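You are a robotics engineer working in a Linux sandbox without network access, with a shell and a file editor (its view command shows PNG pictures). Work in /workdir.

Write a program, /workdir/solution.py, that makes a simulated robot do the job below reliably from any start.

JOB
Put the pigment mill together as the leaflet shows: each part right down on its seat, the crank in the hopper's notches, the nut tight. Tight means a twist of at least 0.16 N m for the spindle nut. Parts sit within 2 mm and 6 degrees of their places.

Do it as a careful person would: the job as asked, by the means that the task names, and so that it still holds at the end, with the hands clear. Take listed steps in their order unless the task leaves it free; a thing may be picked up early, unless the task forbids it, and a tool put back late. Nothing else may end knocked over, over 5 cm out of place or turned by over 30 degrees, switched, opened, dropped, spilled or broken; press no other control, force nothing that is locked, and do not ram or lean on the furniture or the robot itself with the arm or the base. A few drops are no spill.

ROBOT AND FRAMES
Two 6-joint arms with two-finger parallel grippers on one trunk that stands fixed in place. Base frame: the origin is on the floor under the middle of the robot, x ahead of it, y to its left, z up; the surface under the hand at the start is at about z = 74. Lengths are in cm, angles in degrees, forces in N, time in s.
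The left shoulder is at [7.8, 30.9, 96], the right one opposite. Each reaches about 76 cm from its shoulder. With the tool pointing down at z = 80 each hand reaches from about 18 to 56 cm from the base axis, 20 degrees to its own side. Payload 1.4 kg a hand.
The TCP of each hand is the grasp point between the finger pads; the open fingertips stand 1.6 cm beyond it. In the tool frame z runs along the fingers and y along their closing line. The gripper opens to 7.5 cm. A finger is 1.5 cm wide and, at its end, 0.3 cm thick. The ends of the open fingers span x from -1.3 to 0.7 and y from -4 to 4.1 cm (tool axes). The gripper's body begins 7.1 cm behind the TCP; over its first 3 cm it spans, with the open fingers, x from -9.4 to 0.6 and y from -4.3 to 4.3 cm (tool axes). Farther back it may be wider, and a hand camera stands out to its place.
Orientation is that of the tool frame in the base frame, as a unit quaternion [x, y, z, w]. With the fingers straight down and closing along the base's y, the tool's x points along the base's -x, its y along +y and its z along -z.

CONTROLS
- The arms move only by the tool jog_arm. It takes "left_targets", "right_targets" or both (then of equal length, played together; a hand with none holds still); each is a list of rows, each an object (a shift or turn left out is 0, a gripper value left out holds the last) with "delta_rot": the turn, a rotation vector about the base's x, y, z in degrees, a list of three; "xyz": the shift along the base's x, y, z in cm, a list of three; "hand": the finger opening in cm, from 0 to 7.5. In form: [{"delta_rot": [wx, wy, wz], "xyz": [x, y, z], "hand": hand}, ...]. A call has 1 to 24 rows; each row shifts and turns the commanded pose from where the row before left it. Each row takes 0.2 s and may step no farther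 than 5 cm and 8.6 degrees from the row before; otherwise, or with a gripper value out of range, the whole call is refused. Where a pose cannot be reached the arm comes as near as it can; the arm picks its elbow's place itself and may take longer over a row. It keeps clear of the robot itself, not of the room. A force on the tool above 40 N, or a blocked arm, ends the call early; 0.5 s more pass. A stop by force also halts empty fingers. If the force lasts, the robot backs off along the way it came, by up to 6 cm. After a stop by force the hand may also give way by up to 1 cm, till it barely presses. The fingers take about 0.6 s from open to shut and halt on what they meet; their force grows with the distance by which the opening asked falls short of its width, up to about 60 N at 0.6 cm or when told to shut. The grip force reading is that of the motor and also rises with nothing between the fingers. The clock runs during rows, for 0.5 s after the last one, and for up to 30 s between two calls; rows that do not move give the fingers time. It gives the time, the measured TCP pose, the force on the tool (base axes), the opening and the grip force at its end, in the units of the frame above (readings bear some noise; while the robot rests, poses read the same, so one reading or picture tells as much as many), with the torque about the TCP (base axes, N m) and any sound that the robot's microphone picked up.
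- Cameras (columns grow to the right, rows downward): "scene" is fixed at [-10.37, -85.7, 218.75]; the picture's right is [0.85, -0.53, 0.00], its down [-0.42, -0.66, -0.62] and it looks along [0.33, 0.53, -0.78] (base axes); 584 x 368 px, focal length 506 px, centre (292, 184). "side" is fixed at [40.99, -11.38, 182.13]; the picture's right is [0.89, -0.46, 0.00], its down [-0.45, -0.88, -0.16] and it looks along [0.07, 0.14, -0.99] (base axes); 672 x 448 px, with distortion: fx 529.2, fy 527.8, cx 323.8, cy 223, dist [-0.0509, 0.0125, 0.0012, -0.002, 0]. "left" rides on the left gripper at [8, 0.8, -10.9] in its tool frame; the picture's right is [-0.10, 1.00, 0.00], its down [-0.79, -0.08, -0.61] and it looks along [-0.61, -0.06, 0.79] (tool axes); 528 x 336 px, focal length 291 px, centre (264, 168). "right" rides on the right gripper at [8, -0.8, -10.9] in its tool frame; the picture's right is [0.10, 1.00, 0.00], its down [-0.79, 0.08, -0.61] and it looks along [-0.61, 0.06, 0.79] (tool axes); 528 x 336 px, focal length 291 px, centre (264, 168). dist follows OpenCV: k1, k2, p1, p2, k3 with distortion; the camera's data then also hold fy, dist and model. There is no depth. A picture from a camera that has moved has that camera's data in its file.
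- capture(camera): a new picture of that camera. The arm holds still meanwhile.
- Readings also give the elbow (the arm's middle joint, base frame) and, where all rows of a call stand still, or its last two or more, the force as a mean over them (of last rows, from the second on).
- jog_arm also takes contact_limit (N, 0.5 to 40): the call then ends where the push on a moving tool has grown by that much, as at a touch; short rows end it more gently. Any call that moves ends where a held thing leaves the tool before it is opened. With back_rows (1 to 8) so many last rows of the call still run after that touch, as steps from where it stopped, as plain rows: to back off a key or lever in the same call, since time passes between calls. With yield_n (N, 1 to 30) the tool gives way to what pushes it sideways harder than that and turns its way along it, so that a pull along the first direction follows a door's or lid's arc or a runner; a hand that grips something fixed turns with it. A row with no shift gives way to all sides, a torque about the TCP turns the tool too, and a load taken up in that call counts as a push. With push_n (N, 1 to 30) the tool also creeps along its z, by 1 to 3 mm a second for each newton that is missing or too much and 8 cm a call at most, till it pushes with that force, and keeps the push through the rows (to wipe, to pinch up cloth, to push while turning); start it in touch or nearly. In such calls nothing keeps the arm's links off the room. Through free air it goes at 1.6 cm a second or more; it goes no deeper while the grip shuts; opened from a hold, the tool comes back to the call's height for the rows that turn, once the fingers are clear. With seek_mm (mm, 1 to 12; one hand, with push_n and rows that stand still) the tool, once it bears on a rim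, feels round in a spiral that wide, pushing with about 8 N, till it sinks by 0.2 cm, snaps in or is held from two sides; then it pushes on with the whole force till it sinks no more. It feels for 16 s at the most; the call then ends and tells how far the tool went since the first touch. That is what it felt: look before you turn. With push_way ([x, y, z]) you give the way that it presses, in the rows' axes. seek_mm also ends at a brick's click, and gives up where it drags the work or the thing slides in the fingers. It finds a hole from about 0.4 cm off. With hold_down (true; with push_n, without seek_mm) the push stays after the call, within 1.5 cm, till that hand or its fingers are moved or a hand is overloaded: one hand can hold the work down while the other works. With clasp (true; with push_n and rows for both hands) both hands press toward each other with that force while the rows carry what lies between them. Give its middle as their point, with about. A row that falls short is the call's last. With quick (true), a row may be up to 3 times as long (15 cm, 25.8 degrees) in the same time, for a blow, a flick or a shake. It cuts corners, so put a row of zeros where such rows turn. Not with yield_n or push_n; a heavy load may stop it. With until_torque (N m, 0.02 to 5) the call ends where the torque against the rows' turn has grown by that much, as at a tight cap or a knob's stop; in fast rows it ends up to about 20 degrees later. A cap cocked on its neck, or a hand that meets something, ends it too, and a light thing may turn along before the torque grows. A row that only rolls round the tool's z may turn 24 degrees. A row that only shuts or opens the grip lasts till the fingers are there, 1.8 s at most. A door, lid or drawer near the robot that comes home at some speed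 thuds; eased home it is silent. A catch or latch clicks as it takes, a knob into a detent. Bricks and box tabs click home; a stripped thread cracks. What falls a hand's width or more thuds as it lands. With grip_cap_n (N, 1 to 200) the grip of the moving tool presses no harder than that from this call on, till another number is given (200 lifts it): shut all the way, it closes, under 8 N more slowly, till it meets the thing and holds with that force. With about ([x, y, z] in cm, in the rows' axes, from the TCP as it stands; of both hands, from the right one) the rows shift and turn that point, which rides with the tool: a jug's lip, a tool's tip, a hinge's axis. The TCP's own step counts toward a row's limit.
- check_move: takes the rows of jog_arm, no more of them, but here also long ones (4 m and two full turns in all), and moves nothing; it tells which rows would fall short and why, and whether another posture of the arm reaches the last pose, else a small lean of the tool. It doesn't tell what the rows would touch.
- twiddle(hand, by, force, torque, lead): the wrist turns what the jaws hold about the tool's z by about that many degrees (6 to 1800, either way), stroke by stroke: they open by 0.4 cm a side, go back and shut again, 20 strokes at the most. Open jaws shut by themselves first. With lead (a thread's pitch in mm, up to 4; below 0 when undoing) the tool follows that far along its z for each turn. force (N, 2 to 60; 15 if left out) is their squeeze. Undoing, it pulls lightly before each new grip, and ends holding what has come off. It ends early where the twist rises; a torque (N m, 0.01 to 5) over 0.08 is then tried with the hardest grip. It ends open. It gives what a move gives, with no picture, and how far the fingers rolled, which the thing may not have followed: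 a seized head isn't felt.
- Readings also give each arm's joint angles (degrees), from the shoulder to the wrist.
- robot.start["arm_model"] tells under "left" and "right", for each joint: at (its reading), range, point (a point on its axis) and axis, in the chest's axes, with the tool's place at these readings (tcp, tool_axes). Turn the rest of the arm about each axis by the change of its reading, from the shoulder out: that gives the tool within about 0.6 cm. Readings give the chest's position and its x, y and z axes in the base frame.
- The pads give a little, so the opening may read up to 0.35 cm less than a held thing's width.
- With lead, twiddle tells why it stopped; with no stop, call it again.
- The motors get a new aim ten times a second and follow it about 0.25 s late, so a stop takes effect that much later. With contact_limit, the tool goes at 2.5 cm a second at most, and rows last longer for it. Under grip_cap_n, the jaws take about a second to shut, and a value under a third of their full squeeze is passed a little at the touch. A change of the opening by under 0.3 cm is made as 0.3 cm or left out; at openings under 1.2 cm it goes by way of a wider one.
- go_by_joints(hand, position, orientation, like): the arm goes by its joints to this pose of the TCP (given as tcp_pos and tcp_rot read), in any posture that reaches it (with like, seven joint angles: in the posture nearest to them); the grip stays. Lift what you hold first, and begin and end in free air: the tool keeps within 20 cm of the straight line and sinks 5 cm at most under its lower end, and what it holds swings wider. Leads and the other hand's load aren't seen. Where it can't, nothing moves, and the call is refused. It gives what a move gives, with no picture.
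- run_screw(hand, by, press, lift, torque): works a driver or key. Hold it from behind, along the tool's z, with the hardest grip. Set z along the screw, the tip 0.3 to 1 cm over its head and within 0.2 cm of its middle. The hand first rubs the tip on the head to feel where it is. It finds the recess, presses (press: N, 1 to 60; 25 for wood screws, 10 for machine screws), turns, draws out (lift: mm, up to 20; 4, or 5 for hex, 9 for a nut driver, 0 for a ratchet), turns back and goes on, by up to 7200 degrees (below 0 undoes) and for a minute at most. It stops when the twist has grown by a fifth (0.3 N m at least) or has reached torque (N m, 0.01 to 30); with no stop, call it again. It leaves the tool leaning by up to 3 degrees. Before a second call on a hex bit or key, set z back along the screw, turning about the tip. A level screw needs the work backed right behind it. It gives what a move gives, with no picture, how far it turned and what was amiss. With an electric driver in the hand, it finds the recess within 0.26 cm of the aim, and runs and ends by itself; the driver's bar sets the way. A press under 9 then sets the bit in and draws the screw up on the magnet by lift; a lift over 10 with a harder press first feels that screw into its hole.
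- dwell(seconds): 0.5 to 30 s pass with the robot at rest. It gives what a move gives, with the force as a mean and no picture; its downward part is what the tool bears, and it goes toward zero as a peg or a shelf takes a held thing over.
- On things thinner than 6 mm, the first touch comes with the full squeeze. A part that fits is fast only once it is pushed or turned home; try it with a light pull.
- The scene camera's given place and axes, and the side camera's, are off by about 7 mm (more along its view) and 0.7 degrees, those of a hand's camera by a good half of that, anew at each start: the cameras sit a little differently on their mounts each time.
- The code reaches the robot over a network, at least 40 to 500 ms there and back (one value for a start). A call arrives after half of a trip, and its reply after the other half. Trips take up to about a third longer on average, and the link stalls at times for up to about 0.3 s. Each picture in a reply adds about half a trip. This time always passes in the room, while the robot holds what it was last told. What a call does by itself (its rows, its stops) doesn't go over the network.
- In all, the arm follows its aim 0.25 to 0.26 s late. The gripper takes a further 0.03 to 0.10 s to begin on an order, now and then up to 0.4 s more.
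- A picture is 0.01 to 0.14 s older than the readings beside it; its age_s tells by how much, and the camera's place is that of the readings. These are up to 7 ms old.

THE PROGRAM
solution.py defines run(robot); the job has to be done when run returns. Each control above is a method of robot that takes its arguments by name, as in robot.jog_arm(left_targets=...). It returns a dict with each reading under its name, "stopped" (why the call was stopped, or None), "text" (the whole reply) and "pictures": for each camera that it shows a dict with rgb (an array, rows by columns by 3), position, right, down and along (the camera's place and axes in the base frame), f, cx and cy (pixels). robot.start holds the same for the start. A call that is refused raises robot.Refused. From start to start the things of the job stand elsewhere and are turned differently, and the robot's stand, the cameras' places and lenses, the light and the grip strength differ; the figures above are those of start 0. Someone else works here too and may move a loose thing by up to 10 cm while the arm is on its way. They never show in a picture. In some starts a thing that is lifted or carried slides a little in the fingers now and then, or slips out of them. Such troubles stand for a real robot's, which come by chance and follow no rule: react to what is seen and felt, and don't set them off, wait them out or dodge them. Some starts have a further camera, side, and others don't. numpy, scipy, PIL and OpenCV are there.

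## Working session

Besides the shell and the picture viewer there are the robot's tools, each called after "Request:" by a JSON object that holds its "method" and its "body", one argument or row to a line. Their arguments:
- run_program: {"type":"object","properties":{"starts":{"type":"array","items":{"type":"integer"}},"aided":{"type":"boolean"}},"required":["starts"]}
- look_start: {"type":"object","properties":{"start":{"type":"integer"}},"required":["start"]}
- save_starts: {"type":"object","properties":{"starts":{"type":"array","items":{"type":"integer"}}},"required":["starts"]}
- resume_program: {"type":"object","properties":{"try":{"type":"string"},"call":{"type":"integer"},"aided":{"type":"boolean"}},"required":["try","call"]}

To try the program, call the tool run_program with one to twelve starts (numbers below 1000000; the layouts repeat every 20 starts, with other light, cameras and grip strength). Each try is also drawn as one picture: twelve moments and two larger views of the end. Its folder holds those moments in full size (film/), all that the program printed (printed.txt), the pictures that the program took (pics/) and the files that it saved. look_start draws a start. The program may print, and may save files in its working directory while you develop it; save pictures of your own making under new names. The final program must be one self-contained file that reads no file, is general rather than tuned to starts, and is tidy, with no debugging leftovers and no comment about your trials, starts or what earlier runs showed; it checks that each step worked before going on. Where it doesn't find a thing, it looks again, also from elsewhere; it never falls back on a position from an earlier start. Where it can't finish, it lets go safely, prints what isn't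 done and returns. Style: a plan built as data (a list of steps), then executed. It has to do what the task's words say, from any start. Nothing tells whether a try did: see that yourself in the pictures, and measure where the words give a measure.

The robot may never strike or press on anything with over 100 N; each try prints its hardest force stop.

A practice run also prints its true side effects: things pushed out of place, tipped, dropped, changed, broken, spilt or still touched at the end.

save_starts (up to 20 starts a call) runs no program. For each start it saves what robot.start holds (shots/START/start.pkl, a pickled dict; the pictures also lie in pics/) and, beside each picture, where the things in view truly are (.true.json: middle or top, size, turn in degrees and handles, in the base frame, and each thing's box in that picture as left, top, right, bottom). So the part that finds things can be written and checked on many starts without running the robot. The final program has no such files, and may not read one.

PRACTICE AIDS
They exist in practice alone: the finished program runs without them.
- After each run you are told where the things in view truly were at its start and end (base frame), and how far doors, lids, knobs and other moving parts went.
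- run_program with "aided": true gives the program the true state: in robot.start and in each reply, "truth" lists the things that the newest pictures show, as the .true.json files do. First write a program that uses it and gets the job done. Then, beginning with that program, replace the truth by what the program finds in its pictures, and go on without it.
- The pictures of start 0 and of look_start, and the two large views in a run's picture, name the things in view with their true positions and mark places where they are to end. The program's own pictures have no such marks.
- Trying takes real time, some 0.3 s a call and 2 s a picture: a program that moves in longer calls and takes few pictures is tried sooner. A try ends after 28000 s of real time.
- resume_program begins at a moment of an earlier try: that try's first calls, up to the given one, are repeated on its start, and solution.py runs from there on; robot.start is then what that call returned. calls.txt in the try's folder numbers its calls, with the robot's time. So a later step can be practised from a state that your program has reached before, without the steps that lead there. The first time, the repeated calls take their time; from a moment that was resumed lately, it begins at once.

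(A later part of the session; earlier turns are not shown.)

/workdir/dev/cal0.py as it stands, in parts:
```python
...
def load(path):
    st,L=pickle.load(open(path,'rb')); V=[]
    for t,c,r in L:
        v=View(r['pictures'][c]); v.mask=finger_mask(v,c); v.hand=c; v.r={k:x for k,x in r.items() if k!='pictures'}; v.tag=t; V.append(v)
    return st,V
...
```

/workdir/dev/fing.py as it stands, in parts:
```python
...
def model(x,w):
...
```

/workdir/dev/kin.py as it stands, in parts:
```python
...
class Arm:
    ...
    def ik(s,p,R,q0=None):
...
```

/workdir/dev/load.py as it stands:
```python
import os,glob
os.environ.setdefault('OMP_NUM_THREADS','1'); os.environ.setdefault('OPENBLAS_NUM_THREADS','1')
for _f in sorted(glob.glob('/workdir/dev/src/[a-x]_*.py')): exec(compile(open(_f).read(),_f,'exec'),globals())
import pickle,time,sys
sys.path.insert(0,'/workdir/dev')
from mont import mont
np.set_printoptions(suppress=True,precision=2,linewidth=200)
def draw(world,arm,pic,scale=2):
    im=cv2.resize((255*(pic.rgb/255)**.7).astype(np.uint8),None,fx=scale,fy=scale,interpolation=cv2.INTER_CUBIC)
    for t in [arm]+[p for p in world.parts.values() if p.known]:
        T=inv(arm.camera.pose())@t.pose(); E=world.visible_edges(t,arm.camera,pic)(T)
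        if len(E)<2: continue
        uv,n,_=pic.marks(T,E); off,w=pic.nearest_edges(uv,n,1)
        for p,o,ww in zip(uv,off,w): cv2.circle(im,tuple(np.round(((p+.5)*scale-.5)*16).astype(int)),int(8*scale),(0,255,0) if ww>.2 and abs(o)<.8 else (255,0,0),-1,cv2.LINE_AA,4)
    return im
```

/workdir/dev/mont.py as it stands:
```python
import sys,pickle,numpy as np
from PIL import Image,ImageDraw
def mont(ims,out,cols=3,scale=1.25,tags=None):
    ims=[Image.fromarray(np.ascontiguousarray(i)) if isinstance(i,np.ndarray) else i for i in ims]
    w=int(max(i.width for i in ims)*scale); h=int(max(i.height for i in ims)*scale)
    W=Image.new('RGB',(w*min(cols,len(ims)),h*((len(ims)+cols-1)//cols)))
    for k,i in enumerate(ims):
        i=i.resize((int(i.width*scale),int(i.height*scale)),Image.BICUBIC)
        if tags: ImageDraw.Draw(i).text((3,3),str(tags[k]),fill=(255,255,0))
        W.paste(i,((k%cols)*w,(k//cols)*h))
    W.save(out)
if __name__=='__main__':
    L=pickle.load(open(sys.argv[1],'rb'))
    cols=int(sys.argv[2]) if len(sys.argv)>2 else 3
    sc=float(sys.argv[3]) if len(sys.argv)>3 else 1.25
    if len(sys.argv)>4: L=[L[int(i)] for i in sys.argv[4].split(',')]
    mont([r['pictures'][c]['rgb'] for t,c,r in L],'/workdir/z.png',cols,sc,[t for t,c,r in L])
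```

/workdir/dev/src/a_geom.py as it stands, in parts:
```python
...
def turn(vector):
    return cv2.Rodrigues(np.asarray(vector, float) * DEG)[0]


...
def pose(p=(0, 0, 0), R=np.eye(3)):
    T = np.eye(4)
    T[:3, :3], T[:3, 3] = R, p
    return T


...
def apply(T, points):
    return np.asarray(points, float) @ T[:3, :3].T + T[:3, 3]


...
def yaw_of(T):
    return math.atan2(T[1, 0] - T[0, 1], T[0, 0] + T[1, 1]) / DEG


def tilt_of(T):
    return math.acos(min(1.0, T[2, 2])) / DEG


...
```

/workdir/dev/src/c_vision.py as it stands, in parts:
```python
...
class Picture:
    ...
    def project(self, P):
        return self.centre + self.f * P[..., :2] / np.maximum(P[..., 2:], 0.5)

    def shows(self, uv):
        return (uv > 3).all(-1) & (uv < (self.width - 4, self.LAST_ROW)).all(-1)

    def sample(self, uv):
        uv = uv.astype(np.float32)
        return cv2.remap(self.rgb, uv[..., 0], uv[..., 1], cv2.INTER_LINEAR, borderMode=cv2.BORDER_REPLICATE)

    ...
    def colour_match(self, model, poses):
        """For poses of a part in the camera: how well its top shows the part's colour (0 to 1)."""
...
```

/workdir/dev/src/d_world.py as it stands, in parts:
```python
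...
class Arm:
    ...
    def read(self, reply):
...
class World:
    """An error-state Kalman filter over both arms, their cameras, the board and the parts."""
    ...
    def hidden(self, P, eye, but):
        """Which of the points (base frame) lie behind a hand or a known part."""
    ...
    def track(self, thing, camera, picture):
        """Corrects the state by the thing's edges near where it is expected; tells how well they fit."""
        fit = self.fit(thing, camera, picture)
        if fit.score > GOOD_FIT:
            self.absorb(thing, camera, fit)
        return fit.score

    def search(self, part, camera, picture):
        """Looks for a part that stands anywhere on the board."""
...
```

View /workdir/z.png

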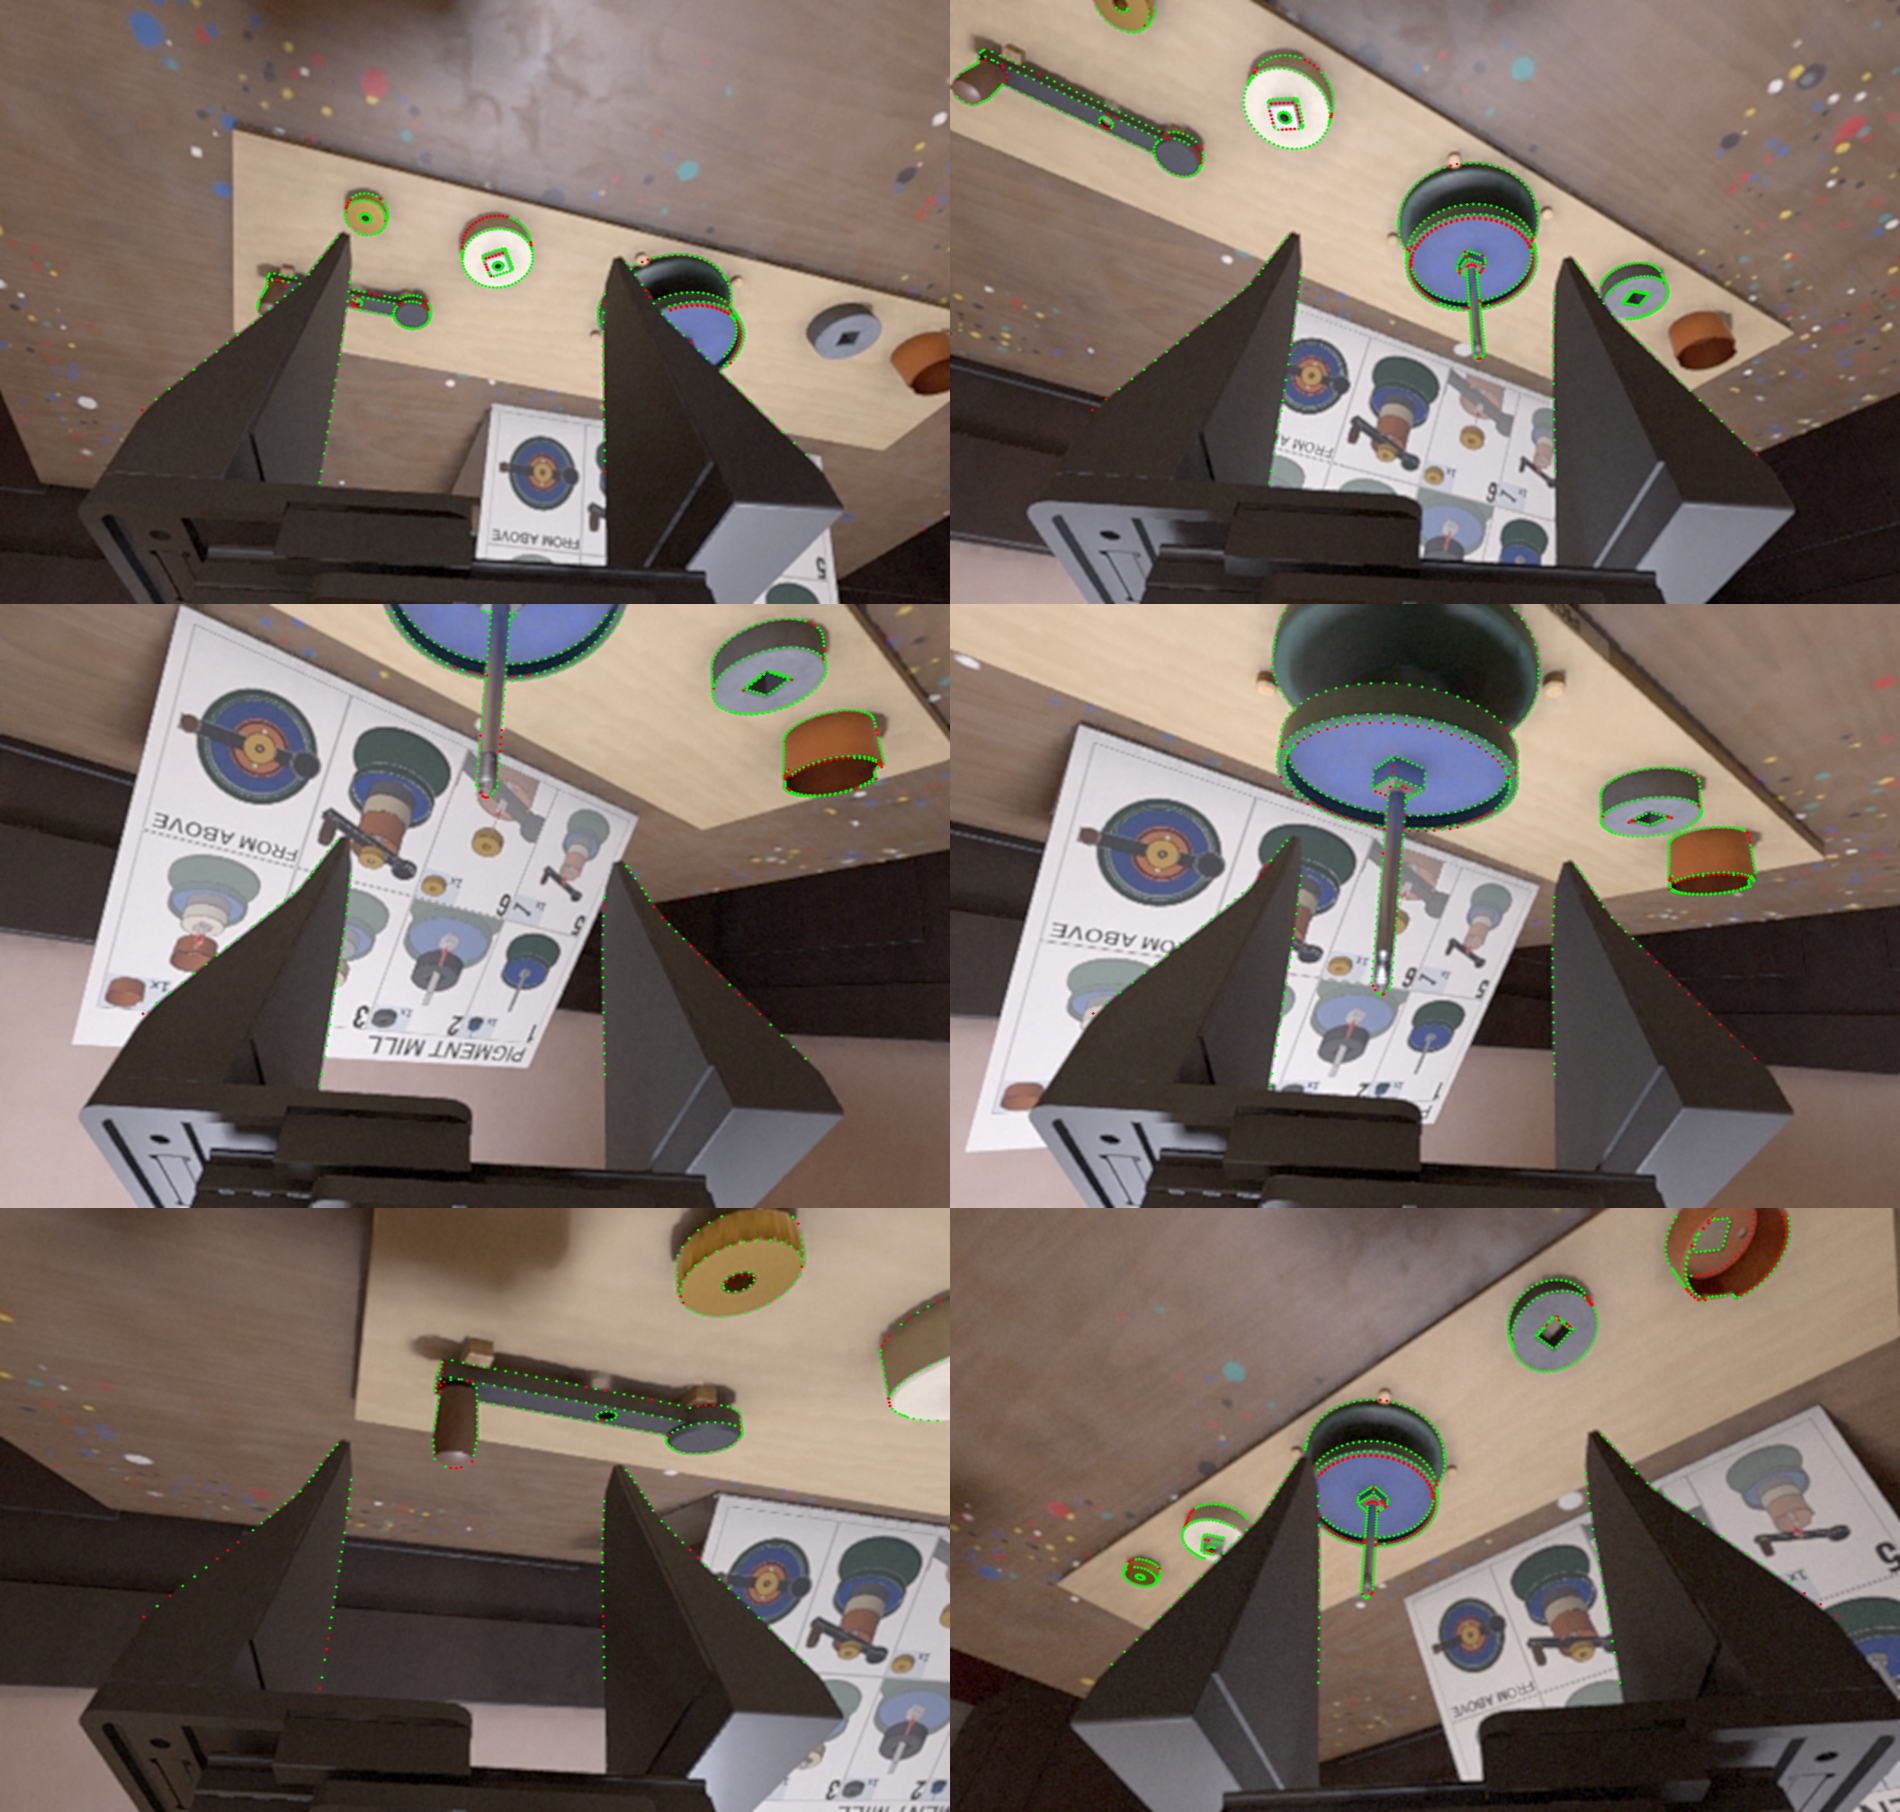

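```bash
cd /workdir/dev; cat > t2.py <<'EOF'
from load import *
import collections
acc=collections.defaultdict(list); cm=collections.defaultdict(list)
for s in (0,1,2,3):
    st,L=pickle.load(open(f'../runs/006_start{s}/log.pkl','rb'))
    W=World(st)
    for a in W.arms: W.track(a,a.camera,Picture(st['pictures'][a.name]))
    for k,(tag,cam,r) in enumerate(L):
        a=[a for a in W.arms if a.name==cam][0]; a.read(r); pic=Picture(r['pictures'][cam])
        for p in W.parts.values():
            if p.known:
                sc=W.track(p,a.camera,pic)
                T=inv(a.camera.pose())@p.pose()
                P=apply(p.pose(),p.model.spots[:,:3]); vis=pic.shows(pic.project(apply(T,p.model.spots[:,:3])))&~W.hidden(P,a.camera.pose()[:3,3],p)
                if sc>.5 and vis.all():
                    def col(pts):
                        c=np.log(pic.sample(pic.project(apply(T,pts[:,:3]))[None])[0]+8); return np.stack([c.mean(1),c[:,0]-c[:,1],c[:,2]-c[:,1]],1)
                    acc[p.name].append(col(p.model.spots)-np.median(col(p.model.surround),0)); cm[p.name].append(pic.colour_match(p.model,T[None])[0])
            elif k<4 or cam=='left':
                p.merit=0; ok=W.search(p,a.camera,pic); print(s,k,p.name,ok,round(p.merit,2),end='; ')
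    print()
    for p in W.parts.values(): print(p.name,p.pose()[:3,3],round(yaw_of(p.pose()),1),round(tilt_of(p.pose()),2))
for n,v in acc.items():
    v=np.vstack(v); print(n,len(v),np.percentile(v,[10,50,90],axis=0).T.tolist().__repr__()[:0],np.percentile(v,[10,50,90],axis=0).T.round(2).tolist(),'match',np.percentile(cm[n],[0,10,50,90]))
EOF
python3 t2.py
```

```text
0 0 mill base True 0.46; 0 0 bedstone False 0; 0 0 runner stone True 0.66; 0 0 copper hopper False 0; 0 0 crank True 0.58; 0 0 spindle nut True 0.57; 0 1 bedstone True 0.77; 0 1 copper hopper False 0; 0 2 copper hopper True 0.59; 
mill base [54.08 -1.74 75.  ] 2.2 0.06
bedstone [51.54 15.29 75.01] 20.3 0.03
runner stone [ 51.81 -18.28  75.  ] 35.1 0.04
copper hopper [52.25 25.8  74.99] 150.7 0.18
crank [ 59.68 -28.24  75.83] -89.5 0.11
spindle nut [ 51.29 -28.81  75.01] -0.0 0.06
1 0 mill base True 0.44; 1 0 bedstone False 0; 1 0 runner stone True 0.59; 1 0 copper hopper False 0; 1 0 crank True 0.69; 1 0 spindle nut True 0.58; 1 1 bedstone True 0.84; 1 1 copper hopper False 0; 1 2 copper hopper True 0.59; 
mill base [53.63 -1.85 75.19] -0.7 0.1
bedstone [51.39 15.18 75.21] 19.0 0.08
runner stone [ 51.08 -18.34  75.2 ] 34.0 0.06
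copper hopper [52.29 25.67 75.19] 149.7 0.18
crank [ 58.77 -28.41  76.01] -90.5 0.07
spindle nut [ 50.38 -28.84  75.2 ] 0.0 0.07
2 0 mill base False 0; 2 0 bedstone False 0; 2 0 runner stone True 0.62; 2 0 copper hopper False 0; 2 0 crank True 0.64; 2 0 spindle nut True 0.52; 2 1 mill base True 0.55; 2 1 bedstone True 0.82; 2 1 copper hopper False 0; 2 2 copper hopper True 0.57; 
mill base [53.62 -1.47 75.55] 89.9 0.06
bedstone [51.08 15.5  75.57] 20.0 0.05
runner stone [ 51.38 -17.99  75.55] 35.3 0.04
copper hopper [51.79 25.98 75.54] 150.7 0.18
crank [ 59.27 -27.91  76.39] -89.4 0.26
spindle nut [ 50.88 -28.5   75.56] -0.0 0.02
3 0 mill base True 0.43; 3 0 bedstone False 0; 3 0 runner stone True 0.56; 3 0 copper hopper False 0; 3 0 crank True 0.49; 3 0 spindle nut True 0.45; 3 1 bedstone True 0.7; 3 1 copper hopper False 0; 3 2 copper hopper True 0.55; 
mill base [54.45 -2.75 74.98] 1.3 0.26
bedstone [52.33 14.37 75.04] 18.6 0.27
runner stone [ 51.75 -19.21  75.02] 33.1 0.12
copper hopper [53.33 24.85 75.01] 148.6 0.19
crank [ 59.37 -29.39  75.77] -90.9 0.56
spindle nut [ 50.95 -29.73  75.02] 0.0 0.12
mill base 690  [[-0.79, -0.21, 0.06], [-0.32, -0.29, -0.23], [0.31, 0.66, 0.69]] match [0.04 0.34 0.62 0.95]
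runner stone 650  [[-0.18, 0.34, 0.51], [-0.14, -0.1, 0.01], [0.03, 0.14, 0.17]] match [0.03 0.37 0.82 0.97]
crank 400  [[-1.02, -0.83, -0.28], [-0.17, -0.14, -0.04], [0.18, 0.32, 0.36]] match [0.14 0.27 0.78 0.91]
bedstone 620  [[-0.29, -0.18, 0.05], [-0.17, -0.16, -0.06], [0.23, 0.31, 0.34]] match [0.02 0.41 0.94 0.98]
copper hopper 670  [[-1.82, -0.98, -0.39], [0.38, 0.57, 0.87], [-0.56, -0.4, -0.02]] match [0.08 0.19 0.45 0.73]
spindle nut 580  [[-1.13, -0.95, -0.31], [0.13, 0.23, 0.31], [-0.69, -0.54, -0.28]] match [0.01 0.43 0.69 0.85]
```

```bash
cd /workdir; cat dev/e1.py dev/e2.py; ls runs/003_start0 runs/004_start0 runs/005_start1; head -70 runs/004_start0/printed.txt
```

```text
def run(robot):
    r=Hand(robot,'right'); l=Hand(robot,'left')

    r.goto([45,-22,99],toolR(10,10),fix=1)
    print(list(r.look('over')))
    # leaflet
    for tag,p,hd,ln in [('leaf1',[60,-14,99],10,30),('leaf2',[60,0,99],25,35)]:
        r.goto(p,toolR(hd,ln)); r.look(tag)
    r.goto([50,-20,99],toolR(20,35))
    for tag,p,hd,ln in [('mill1',[48,-6,93],30,20),('mill2',[46,-7,86],30,45),('mill3',[44,-8,82],30,60)]:
        r.goto(p,toolR(hd,ln),fix=1); r.look(tag)
    r.goto([44,-15,92],toolR(20,30))
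    for tag,p,hd,ln in [('runner',[50,-19,83],10,10),('nut',[50,-29,82],0,10),('crank',[57,-29,84],0,30)]:
        r.goto(p,toolR(hd,ln),fix=1); r.look(tag)
    r.goto([40,-30,95],toolR(0,10))
    l.goto([45,25,97],toolR(0,10)); l.look('over')
    for tag,p,hd,ln in [('hopper',[50,25.5,83],0,10),('bed',[50,15.5,83],-15,15)]:
        l.goto(p,toolR(hd,ln),fix=1); l.look(tag)
    l.goto([40,30,95],toolR(0,10))
    pickle.dump(r.log+l.log,open('log.pkl','wb'))
def run(robot):
    r=Hand(robot,'right')
    rec=[]
    r.goto([42,-16,98],toolR(30,38))
    r.goto([50,-5,94],toolR(30,38))
    def st(d,w=(0,0,0),tag=''):
        r.shift(d,w); rec.append((tag,np.array(d,float),np.array(w,float),{k:v for k,v in r.last.items() if k not in('pictures','truth','text')}))
    st([0,0,0]); st([0,0,0])
    for ax in range(3):
        e=np.eye(3)[ax]
        for sg,n in ((-1,6),(1,10),(-1,4)):
            for i in range(n): st(e*.3*sg,tag='xyz'[ax])
    for ax in range(3):
        e=np.eye(3)[ax]
        for sg,n in ((-1,5),(1,10),(-1,5)):
            for i in range(n): st([0,0,0],e*1.2*sg,tag='abc'[ax])
    r.last=robot.dwell(seconds=5); st([0,0,0])
    pickle.dump((robot.start['arm_model'],rec),open('log.pkl','wb'))
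runs/003_start0:
calls.txt
film
film.png
pics
printed.txt
solution.py

runs/004_start0:
calls.txt
film
film.png
log.pkl
pics
printed.txt
solution.py

runs/005_start1:
calls.txt
film
film.png
log.pkl
pics
printed.txt
solution.py
right goto [ 45 -22  99] err [-0.06  0.05  0.07] [ 0.25 -0.    0.28] F [-2.9, 0.4, -0.3] t 2.4
['stopped', 'text', 'taken', 'truth', 'pictures']
right goto [ 60 -14  99] err [-2.97 -1.49 -0.14] [-1.24  3.41  1.04] F [-3.4, -0.8, 0.3] t 4.3
right goto [60  0 99] err [ -2.88 -14.54  -0.09] [ -2.95   7.3  -13.21] F [-2.0, -1.4, 0.4] t 5.2
right goto [ 50 -20  99] err [-0.57 -0.53 -0.96] [-0.84  2.51 -1.89] F [3.3, 1.1, 1.3] t 6.7
right goto [48 -6 93] err [ 0.03  0.04 -0.09] [-0.35  0.22  0.32] F [-6.9, -2.8, -2.2] t 9.4
right goto [46 -7 86] err [0.91 0.28 0.64] [ 1.56 -2.42 -0.64] F [0.2, 0.8, -0.1] t 12.1
right goto [44 -8 82] err [0.51 0.14 0.5 ] [ 1.36 -1.79 -0.2 ] F [-0.5, 1.2, 2.6] t 14.2
right goto [ 44 -15  92] err [1.08 0.69 0.29] [ 1.36 -3.71  1.43] F [-3.7, -1.4, -2.2] t 16.1
right goto [ 50 -19  83] err [-0.71 -0.27  0.  ] [-0.34  2.03 -0.22] F [1.5, 0.3, 0.0] t 18.5
right goto [ 50 -29  82] err [ 0.41 -0.14  0.05] [-0.33 -0.67 -0.14] F [5.3, 0.7, -1.3] t 20.9
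right goto [ 57 -29  84] err [0.34 0.   0.43] [ 0.11 -0.85  0.03] F [-4.8, -0.1, 0.0] t 23.2
right goto [ 40 -30  95] err [ 0.91 -0.09  0.07] [-0.13 -2.05  0.22] F [3.7, 1.9, 0.1] t 25.7
left goto [45 25 97] err [-0.09 -0.19 -0.02] [-0.4   0.13 -0.73] F [-3.8, 1.2, -1.6] t 28.5
left goto [50.  25.5 83. ] err [ 0.16  0.13 -0.1 ] [ 0.22 -0.44  0.13] F [-3.9, 0.2, 0.6] t 31.2
left goto [50.  15.5 83. ] err [ 0.12 -0.09 -0.13] [-0.08 -0.19 -0.43] F [0.5, 0.4, -0.4] t 33.6
left goto [40 30 95] err [ 0.64 -0.13 -0.14] [ 0.2  -0.67  0.36] F [4.4, -0.1, 1.5] t 36.1
```

```bash
cd /workdir/dev; cat a2.py | head -40; cat > fr.py <<'EOF'
from load import *
from a2 import plot
EOF
cat > fr.py <<'EOF'
from load import *
from kin import Arm as KArm
am,rec=pickle.load(open('../runs/004_start0/log.pkl','rb'))
A=KArm(am['right'])
def meas(r):
    q,e=A.ik(np.array(r['right_tcp_pos']),Rotation.from_quat(r['right_tcp_rot']).as_matrix(),np.array(r['right_joint angles'])); return q[A.idx]
from kin import toolR
r0=rec[0][3]
# commanded pose: start + deltas
st=pickle.load(open('../shots/0/start.pkl','rb'))
p=np.array(r0['right_tcp_pos']); R=Rotation.from_quat(r0['right_tcp_rot']).as_matrix(); q=np.array(r0['right_joint angles'])
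for tag,d,w,r in rec:
    p=p+d; R=turn(w)@R; qc,e=A.ik(p,R,q); qm=np.array(r['right_joint angles'])[A.idx]
    print(tag,d+w,'cmd',qc[A.idx]-q[A.idx],'lead',qc[A.idx]-qm,'F',r['right_wrist_force'],r['right_wrist_torque'])
EOF
python3 fr.py | cut -c1-190 | sed -n '1,8p;20,64p;100,124p'
```

```text
from kin import *
import sys
from PIL import Image,ImageDraw
def plot(series,out,W=1500,H=230):
    im=Image.new('RGB',(W,H*len(series)),'white'); d=ImageDraw.Draw(im)
    for k,(name,ys) in enumerate(series):
        lo=min(np.min(y) for y in ys); hi=max(np.max(y) for y in ys); hi+=1e-9
        d.text((5,k*H+2),f'{name} [{lo:.2f},{hi:.2f}]',fill='black'); d.line([(0,k*H),(W,k*H)],fill='gray')
        for y,c in zip(ys,['blue','red','green','orange','purple','black']):
            pts=[(10+i*(W-20)/(len(y)-1),k*H+H-10-(v-lo)/(hi-lo)*(H-25)) for i,v in enumerate(y)]
            d.line(pts,fill=c)
            for p in pts: d.ellipse([p[0]-1.5,p[1]-1.5,p[0]+1.5,p[1]+1.5],fill=c)
    im.save(out)
if __name__=='__main__':
    m,rec=pickle.load(open(sys.argv[1],'rb'))
    A=Arm(m['right'])
    p=np.array([50,-5,94.]); R=toolR(30,38)
    p0,R0=A.fk(A.at)
    Q=[];C=[];E=[]
    for tag,d,w,r in rec:
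        p=p+d; R=rv(w)@R
        q=np.array(r['right_joint angles']); c,e=A.ik(p,R,q); Q.append(q);C.append(c)
        pp,RR=A.fk(q); E.append(np.r_[pp-r['right_tcp_pos'],np.degrees((Rot.from_matrix(RR)*Rot.from_quat(r['right_tcp_rot']).inv()).as_rotvec())])
    Q=np.array(Q);C=np.array(C);E=np.array(E)
    print(E.mean(0).round(2),E.std(0).round(2))
    plot([(f'j{i}',[C[:,i],Q[:,i]]) for i in A.idx],'../z.png')Traceback (most recent call last):
  File "/workdir/dev/fr.py", line 3, in <module>
    am,rec=pickle.load(open('../runs/004_start0/log.pkl','rb'))
    ^^^^^^
ValueError: too many values to unpack (expected 2)
```

```bash
cd /workdir/dev; sed -i 's/004_start0/005_start1/' fr.py; python3 fr.py | cut -c1-190 | sed -n '1,4p;22,64p;102,124p'
```

```text
 [0. 0. 0.] cmd [-0.    0.02  0.01  0.09  0.03  0.01] lead [-0.    0.02  0.01  0.09  0.03  0.01] F [-4.8, -1.9, -0.6] [0.01, 0.04, 0.04]
 [0. 0. 0.] cmd [-0.    0.02  0.01  0.09  0.03  0.01] lead [-0.    0.02  0.01  0.09  0.03  0.01] F [-4.8, -3.7, -1.4] [-0.01, 0.0, 0.01]
x [-0.3  0.   0. ] cmd [ 0.19 -0.56  0.88 -0.19  0.15  0.15] lead [-0.01 -0.46  0.18 -0.19  0.05  0.05] F [5.2, 1.7, 1.0] [-0.05, 0.05, 0.05]
x [-0.3  0.   0. ] cmd [ 0.38 -1.15  1.75 -0.47  0.27  0.3 ] lead [-0.02 -0.55  0.35 -0.57  0.07  0.  ] F [4.4, 2.9, 0.8] [-0.05, 0.08, 0.06]
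x [-0.3  0.   0. ] cmd [-0.    0.02  0.01  0.09  0.03  0.01] lead [-0.   -0.38  0.21 -0.61 -0.57 -0.59] F [5.4, 2.8, 0.3] [-0.02, 0.05, -0.01]
y [ 0.  -0.3  0. ] cmd [-0.34 -0.31  0.5  -0.06 -0.19 -0.26] lead [-0.24 -0.51  0.3  -0.56 -0.79 -0.76] F [4.9, 2.7, 0.4] [-0.04, 0.02, 0.01]
y [ 0.  -0.3  0. ] cmd [-0.68 -0.63  0.98 -0.21 -0.4  -0.52] lead [-0.18 -0.33  0.08 -0.51 -0.9  -1.02] F [4.6, 2.8, 0.4] [-0.02, 0.08, -0.05]
y [ 0.  -0.3  0. ] cmd [-1.04 -0.95  1.46 -0.37 -0.63 -0.8 ] lead [-0.24 -0.45  0.16 -0.47 -1.03 -1.1 ] F [4.5, 2.8, 0.4] [-0.04, -0.01, -0.09]
y [ 0.  -0.3  0. ] cmd [-1.39 -1.27  1.92 -0.51 -0.85 -1.07] lead [-0.29 -0.57  0.22 -0.41 -1.05 -1.17] F [4.9, 2.9, 0.9] [-0.07, 0.04, -0.06]
y [ 0.  -0.3  0. ] cmd [-1.74 -1.58  2.38 -0.65 -1.07 -1.34] lead [-0.34 -0.48  0.08 -0.35 -1.07 -1.24] F [4.3, 3.3, 0.4] [-0.03, 0.08, -0.05]
y [ 0.  -0.3  0. ] cmd [-2.09 -1.89  2.83 -0.79 -1.29 -1.61] lead [-0.29 -0.29 -0.17 -0.39 -0.99 -1.21] F [4.5, 3.0, 1.1] [-0.01, 0.05, -0.03]
y [0.  0.3 0. ] cmd [-1.74 -1.58  2.38 -0.65 -1.07 -1.34] lead [-0.14  0.02 -0.42 -0.25 -0.77 -0.84] F [-3.3, -1.1, -1.5] [0.01, 0.04, -0.02]
y [0.  0.3 0. ] cmd [-1.39 -1.27  1.92 -0.51 -0.85 -1.07] lead [ 0.01  0.23 -0.48 -0.11 -0.55 -0.67] F [-4.8, -2.9, -0.7] [0.0, 0.02, 0.0]
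y [0.  0.3 0. ] cmd [-1.04 -0.95  1.46 -0.37 -0.63 -0.8 ] lead [ 0.06  0.25 -0.14  0.03 -0.43 -0.4 ] F [-4.6, -2.9, -0.8] [0.01, 0.02, -0.01]
y [0.  0.3 0. ] cmd [-0.68 -0.63  0.98 -0.21 -0.4  -0.52] lead [-0.08  0.27 -0.32  0.19 -0.2  -0.12] F [-5.2, -1.6, -1.2] [-0.01, 0.0, 0.01]
y [0.  0.3 0. ] cmd [-0.34 -0.31  0.5  -0.06 -0.19 -0.26] lead [-0.14  0.29 -0.2   0.34 -0.09 -0.06] F [-3.4, -3.3, 0.4] [0.03, -0.04, 0.05]
y [0.  0.3 0. ] cmd [-0.    0.02  0.01  0.09  0.03  0.01] lead [-0.1   0.22 -0.09  0.49  0.03  0.01] F [-4.2, -3.0, -2.4] [0.06, -0.05, 0.02]
y [0.  0.3 0. ] cmd [ 0.34  0.35 -0.48  0.25  0.24  0.27] lead [-0.06  0.25 -0.18  0.55  0.04 -0.03] F [-4.7, -3.7, -0.1] [0.06, -0.03, 0.01]
y [0.  0.3 0. ] cmd [ 0.68  0.68 -0.97  0.4   0.46  0.53] lead [-0.02  0.38 -0.47  0.6   0.06  0.03] F [-5.4, -2.7, -1.4] [0.02, -0.06, 0.03]
y [0.  0.3 0. ] cmd [ 1.01  1.04 -1.53  0.61  0.67  0.79] lead [ 0.01  0.34 -0.23  0.61  0.07  0.09] F [-3.9, -2.7, -1.0] [0.03, -0.06, 0.06]
y [0.  0.3 0. ] cmd [ 1.34  1.39 -2.06  0.79  0.88  1.05] lead [ 0.04  0.29 -0.16  0.59  0.08  0.15] F [-4.4, -2.8, -1.7] [0.04, -0.03, 0.03]
y [ 0.  -0.3  0. ] cmd [ 1.01  1.04 -1.53  0.61  0.67  0.79] lead [-0.09 -0.06  0.37  0.31 -0.13 -0.11] F [-1.6, -0.7, 0.1] [0.03, -0.04, 0.07]
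y [ 0.  -0.3  0. ] cmd [ 0.68  0.68 -0.97  0.4   0.46  0.53] lead [-0.12 -0.32  0.33  0.1  -0.34 -0.37] F [2.7, 2.4, 0.2] [0.04, -0.05, -0.03]
y [ 0.  -0.3  0. ] cmd [ 0.34  0.35 -0.48  0.25  0.24  0.27] lead [-0.16 -0.45  0.22  0.05 -0.46 -0.63] F [5.1, 2.9, 0.8] [-0.01, -0.02, -0.01]
y [ 0.  -0.3  0. ] cmd [-0.    0.02  0.01  0.09  0.03  0.01] lead [-0.2  -0.48  0.41 -0.11 -0.67 -0.89] F [5.2, 3.0, 0.2] [-0.02, 0.01, -0.04]
z [ 0.   0.  -0.3] cmd [-0.    0.13  0.53 -0.53  0.03  0.01] lead [-0.1  -0.37  0.43 -0.73 -0.67 -0.89] F [4.8, 2.5, 0.8] [-0.03, 0.03, -0.03]
z [ 0.   0.  -0.3] cmd [-0.    0.24  1.05 -1.16  0.03  0.01] lead [-0.1  -0.26  0.25 -0.76 -0.67 -0.89] F [4.0, 2.3, 0.3] [-0.05, 0.02, 0.01]
z [ 0.   0.  -0.3] cmd [-0.    0.37  1.56 -1.81  0.03  0.01] lead [-0.1  -0.23  0.56 -0.91 -0.67 -0.89] F [1.5, 1.4, 1.3] [-0.02, 0.07, -0.03]
z [ 0.   0.  -0.3] cmd [-0.    0.5   2.06 -2.44  0.03  0.01] lead [-0.2  -0.1   0.56 -0.94 -0.67 -0.89] F [0.7, 0.4, 0.8] [-0.04, 0.04, -0.03]
z [ 0.   0.  -0.3] cmd [-0.    0.63  2.56 -3.06  0.03  0.01] lead [-0.1   0.03  0.36 -0.86 -0.67 -0.89] F [1.0, 0.8, 2.0] [-0.03, 0.05, -0.06]
z [ 0.   0.  -0.3] cmd [-0.    0.77  3.04 -3.69  0.03  0.01] lead [-0.1   0.07  0.44 -0.79 -0.67 -0.89] F [0.3, 1.0, 1.4] [-0.07, 0.07, -0.01]
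z [0.  0.  0.3] cmd [-0.    0.63  2.56 -3.06  0.03  0.01] lead [-0.2   0.03 -0.04 -0.06 -0.67 -0.89] F [-1.1, -0.6, 0.4] [-0.03, 0.05, -0.01]
z [0.  0.  0.3] cmd [-0.    0.5   2.06 -2.44  0.03  0.01] lead [-0.1  -0.1  -0.24  0.56 -0.67 -0.89] F [-2.4, -0.6, -1.8] [0.01, -0.01, -0.06]
z [0.  0.  0.3] cmd [-0.    0.37  1.56 -1.81  0.03  0.01] lead [-0.1  -0.23 -0.24  0.79 -0.67 -0.79] F [-2.5, -0.1, -1.2] [0.05, -0.06, -0.04]
z [0.  0.  0.3] cmd [-0.    0.24  1.05 -1.16  0.03  0.01] lead [-0.1  -0.26 -0.15  0.74 -0.67 -0.79] F [-0.8, 0.1, -2.4] [0.05, -0.06, -0.05]
z [0.  0.  0.3] cmd [-0.    0.13  0.53 -0.53  0.03  0.01] lead [-0.1  -0.37 -0.07  0.67 -0.67 -0.79] F [-0.7, -0.2, -3.7] [0.0, -0.03, -0.04]
z [0.  0.  0.3] cmd [-0.    0.02  0.01  0.09  0.03  0.01] lead [-0.2  -0.28 -0.29  0.69 -0.67 -0.79] F [0.1, 0.8, -3.4] [0.02, -0.02, -0.04]
z [0.  0.  0.3] cmd [-0.   -0.09 -0.52  0.72  0.03  0.01] lead [-0.2  -0.39 -0.12  0.72 -0.67 -0.79] F [0.0, 0.4, -1.2] [0.04, -0.07, 0.01]
z [0.  0.  0.3] cmd [-0.   -0.19 -1.04  1.35  0.03  0.01] lead [-0.1  -0.29 -0.14  0.75 -0.67 -0.79] F [-1.1, -0.7, -1.2] [0.02, -0.1, -0.03]
z [0.  0.  0.3] cmd [-0.   -0.26 -1.64  2.02  0.03  0.01] lead [-0.2  -0.26 -0.24  0.62 -0.67 -0.79] F [0.1, -0.1, -3.3] [0.02, -0.04, -0.01]
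z [0.  0.  0.3] cmd [-0.   -0.33 -2.21  2.67  0.03  0.01] lead [-0.1  -0.33 -0.01  0.67 -0.67 -0.79] F [-0.6, 0.5, -2.0] [0.0, -0.01, 0.02]
z [ 0.   0.  -0.3] cmd [-0.   -0.26 -1.64  2.02  0.03  0.01] lead [-0.1  -0.26  0.06 -0.08 -0.67 -0.79] F [4.9, 2.8, 1.3] [0.01, 0.02, -0.05]
z [ 0.   0.  -0.3] cmd [-0.   -0.19 -1.04  1.35  0.03  0.01] lead [-0.1  -0.19  0.26 -0.75 -0.67 -0.79] F [4.5, 3.2, 1.3] [-0.05, -0.01, -0.01]
z [ 0.   0.  -0.3] cmd [-0.   -0.09 -0.52  0.72  0.03  0.01] lead [-0.1  -0.09  0.18 -0.88 -0.67 -0.79] F [3.8, 2.7, 1.2] [0.0, 0.04, -0.03]
z [ 0.   0.  -0.3] cmd [-0.    0.02  0.01  0.09  0.03  0.01] lead [-0.2  -0.08  0.41 -0.91 -0.67 -0.79] F [2.0, 2.3, 1.9] [-0.06, 0.05, -0.02]
a [-1.2  0.   0. ] cmd [ 0.37  0.47 -0.93  1.17  1.07 -0.37] lead [-0.03  0.27 -0.13  0.17 -0.03 -1.17] F [-2.6, -2.3, 0.1] [0.04, 0.03, 0.04]
a [-1.2  0.   0. ] cmd [ 0.74  0.97 -1.93  2.27  2.12 -0.71] lead [-0.16  0.07  0.17  0.37  0.12 -1.01] F [-3.8, -3.2, -1.2] [0.05, -0.01, -0.01]
b [ 0.  -1.2  0. ] cmd [-0.    0.02  0.01  0.09  0.03  0.01] lead [-0.   -0.58  0.41 -1.11  0.13 -0.99] F [5.1, 2.3, 1.2] [0.01, 0.05, 0.01]
c [ 0.   0.  -1.2] cmd [0.19 0.02 0.01 0.08 0.9  1.08] lead [-0.11 -0.38  0.01 -0.62 -0.2  -0.02] F [5.5, 2.2, 0.4] [0.01, 0.05, 0.06]
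c [ 0.   0.  -1.2] cmd [ 0.38  0.04 -0.02  0.13  1.79  2.17] lead [-0.02 -0.16 -0.22 -0.37  0.19  0.27] F [2.5, 1.8, -0.8] [-0.04, 0.04, 0.05]
c [ 0.   0.  -1.2] cmd [ 0.58  0.06 -0.06  0.18  2.67  3.25] lead [ 0.08 -0.24  0.34 -0.32  0.17  0.25] F [-2.1, -2.1, -1.1] [0.02, -0.03, 0.08]
c [ 0.   0.  -1.2] cmd [ 0.77  0.1  -0.12  0.25  3.55  4.33] lead [-0.03 -0.2   0.38 -0.35  0.15  0.03] F [-2.4, -1.9, -1.1] [0.02, 0.02, 0.1]
c [ 0.   0.  -1.2] cmd [ 0.96  0.14 -0.2   0.36  4.42  5.41] lead [ 0.06 -0.16  0.3  -0.24  0.32  0.21] F [-1.1, -1.5, -0.6] [0.01, -0.03, 0.08]
c [0.  0.  1.2] cmd [ 0.77  0.1  -0.12  0.25  3.55  4.33] lead [-0.23 -0.2   0.38 -0.35 -0.85 -1.07] F [0.6, 0.7, 0.6] [0.02, 0.0, -0.03]
c [0.  0.  1.2] cmd [ 0.58  0.06 -0.06  0.18  2.67  3.25] lead [-0.12 -0.24  0.34 -0.32 -1.23 -1.45] F [0.9, 1.4, 1.0] [-0.02, 0.03, -0.05]
c [0.  0.  1.2] cmd [ 0.38  0.04 -0.02  0.13  1.79  2.17] lead [-0.22 -0.26  0.38 -0.37 -1.21 -1.33] F [2.5, 1.2, 1.0] [0.0, 0.02, -0.06]
c [0.  0.  1.2] cmd [0.19 0.02 0.01 0.08 0.9  1.08] lead [-0.21 -0.28  0.61 -0.42 -1.1  -1.12] F [-4.6, -1.2, -1.0] [-0.02, -0.04, -0.09]
c [0.  0.  1.2] cmd [-0.    0.02  0.01  0.09  0.03  0.01] lead [-0.3  -0.28  0.51 -0.31 -1.37 -1.39] F [1.4, 1.1, 1.5] [0.0, 0.0, -0.04]
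c [0.  0.  1.2] cmd [-0.2   0.03 -0.    0.11 -0.85 -1.07] lead [-0.3  -0.17  0.5  -0.29 -1.45 -1.37] F [-0.3, 0.5, 0.2] [0.0, -0.01, -0.09]
c [0.  0.  1.2] cmd [-0.39  0.05 -0.05  0.17 -1.73 -2.16] lead [-0.29 -0.15  0.45 -0.23 -1.43 -1.16] F [-0.8, 0.1, -1.4] [-0.03, -0.01, -0.08]
c [0.  0.  1.2] cmd [-0.58  0.09 -0.11  0.24 -2.61 -3.24] lead [-0.28 -0.11  0.39 -0.06 -1.41 -1.24] F [-1.5, -0.3, 0.0] [-0.01, -0.02, -0.02]
c [0.  0.  1.2] cmd [-0.78  0.13 -0.18  0.34 -3.49 -4.32] lead [-0.38 -0.07  0.12  0.04 -1.59 -1.32] F [2.7, 1.9, 0.7] [-0.01, 0.02, -0.05]
c [0.  0.  1.2] cmd [-0.97  0.19 -0.28  0.46 -4.36 -5.41] lead [-0.17 -0.01  0.02  0.16 -1.16 -1.21] F [-2.4, 0.2, -0.9] [-0.02, 0.0, -0.07]
c [ 0.   0.  -1.2] cmd [-0.78  0.13 -0.18  0.34 -3.49 -4.32] lead [-0.08 -0.07  0.12  0.04 -0.39 -0.12] F [0.9, 0.6, 0.9] [0.0, 0.03, 0.02]
c [ 0.   0.  -1.2] cmd [-0.58  0.09 -0.11  0.24 -2.61 -3.24] lead [-0.18 -0.11  0.19 -0.06 -0.11  0.26] F [1.6, 1.4, 0.3] [0.0, 0.0, 0.04]
c [ 0.   0.  -1.2] cmd [-0.39  0.05 -0.05  0.17 -1.73 -2.16] lead [-0.09 -0.15  0.25 -0.23 -0.13  0.04] F [3.2, 1.4, 0.5] [0.02, 0.02, 0.04]
c [ 0.   0.  -1.2] cmd [-0.2   0.03 -0.    0.11 -0.85 -1.07] lead [ 0.   -0.17  0.3  -0.29  0.05  0.23] F [1.3, 0.6, 1.1] [-0.03, -0.01, 0.07]
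c [ 0.   0.  -1.2] cmd [-0.    0.02  0.01  0.09  0.03  0.01] lead [-0.1  -0.18  0.41 -0.31 -0.07  0.01] F [1.4, 0.6, -0.2] [-0.03, -0.04, 0.05]
 [0. 0. 0.] cmd [-0.    0.02  0.01  0.09  0.03  0.01] lead [-0.1  -0.18  0.31 -0.31 -0.27 -0.19] F [0.3, 0.2, 0.1] [0.02, 0.03, 0.07]
```

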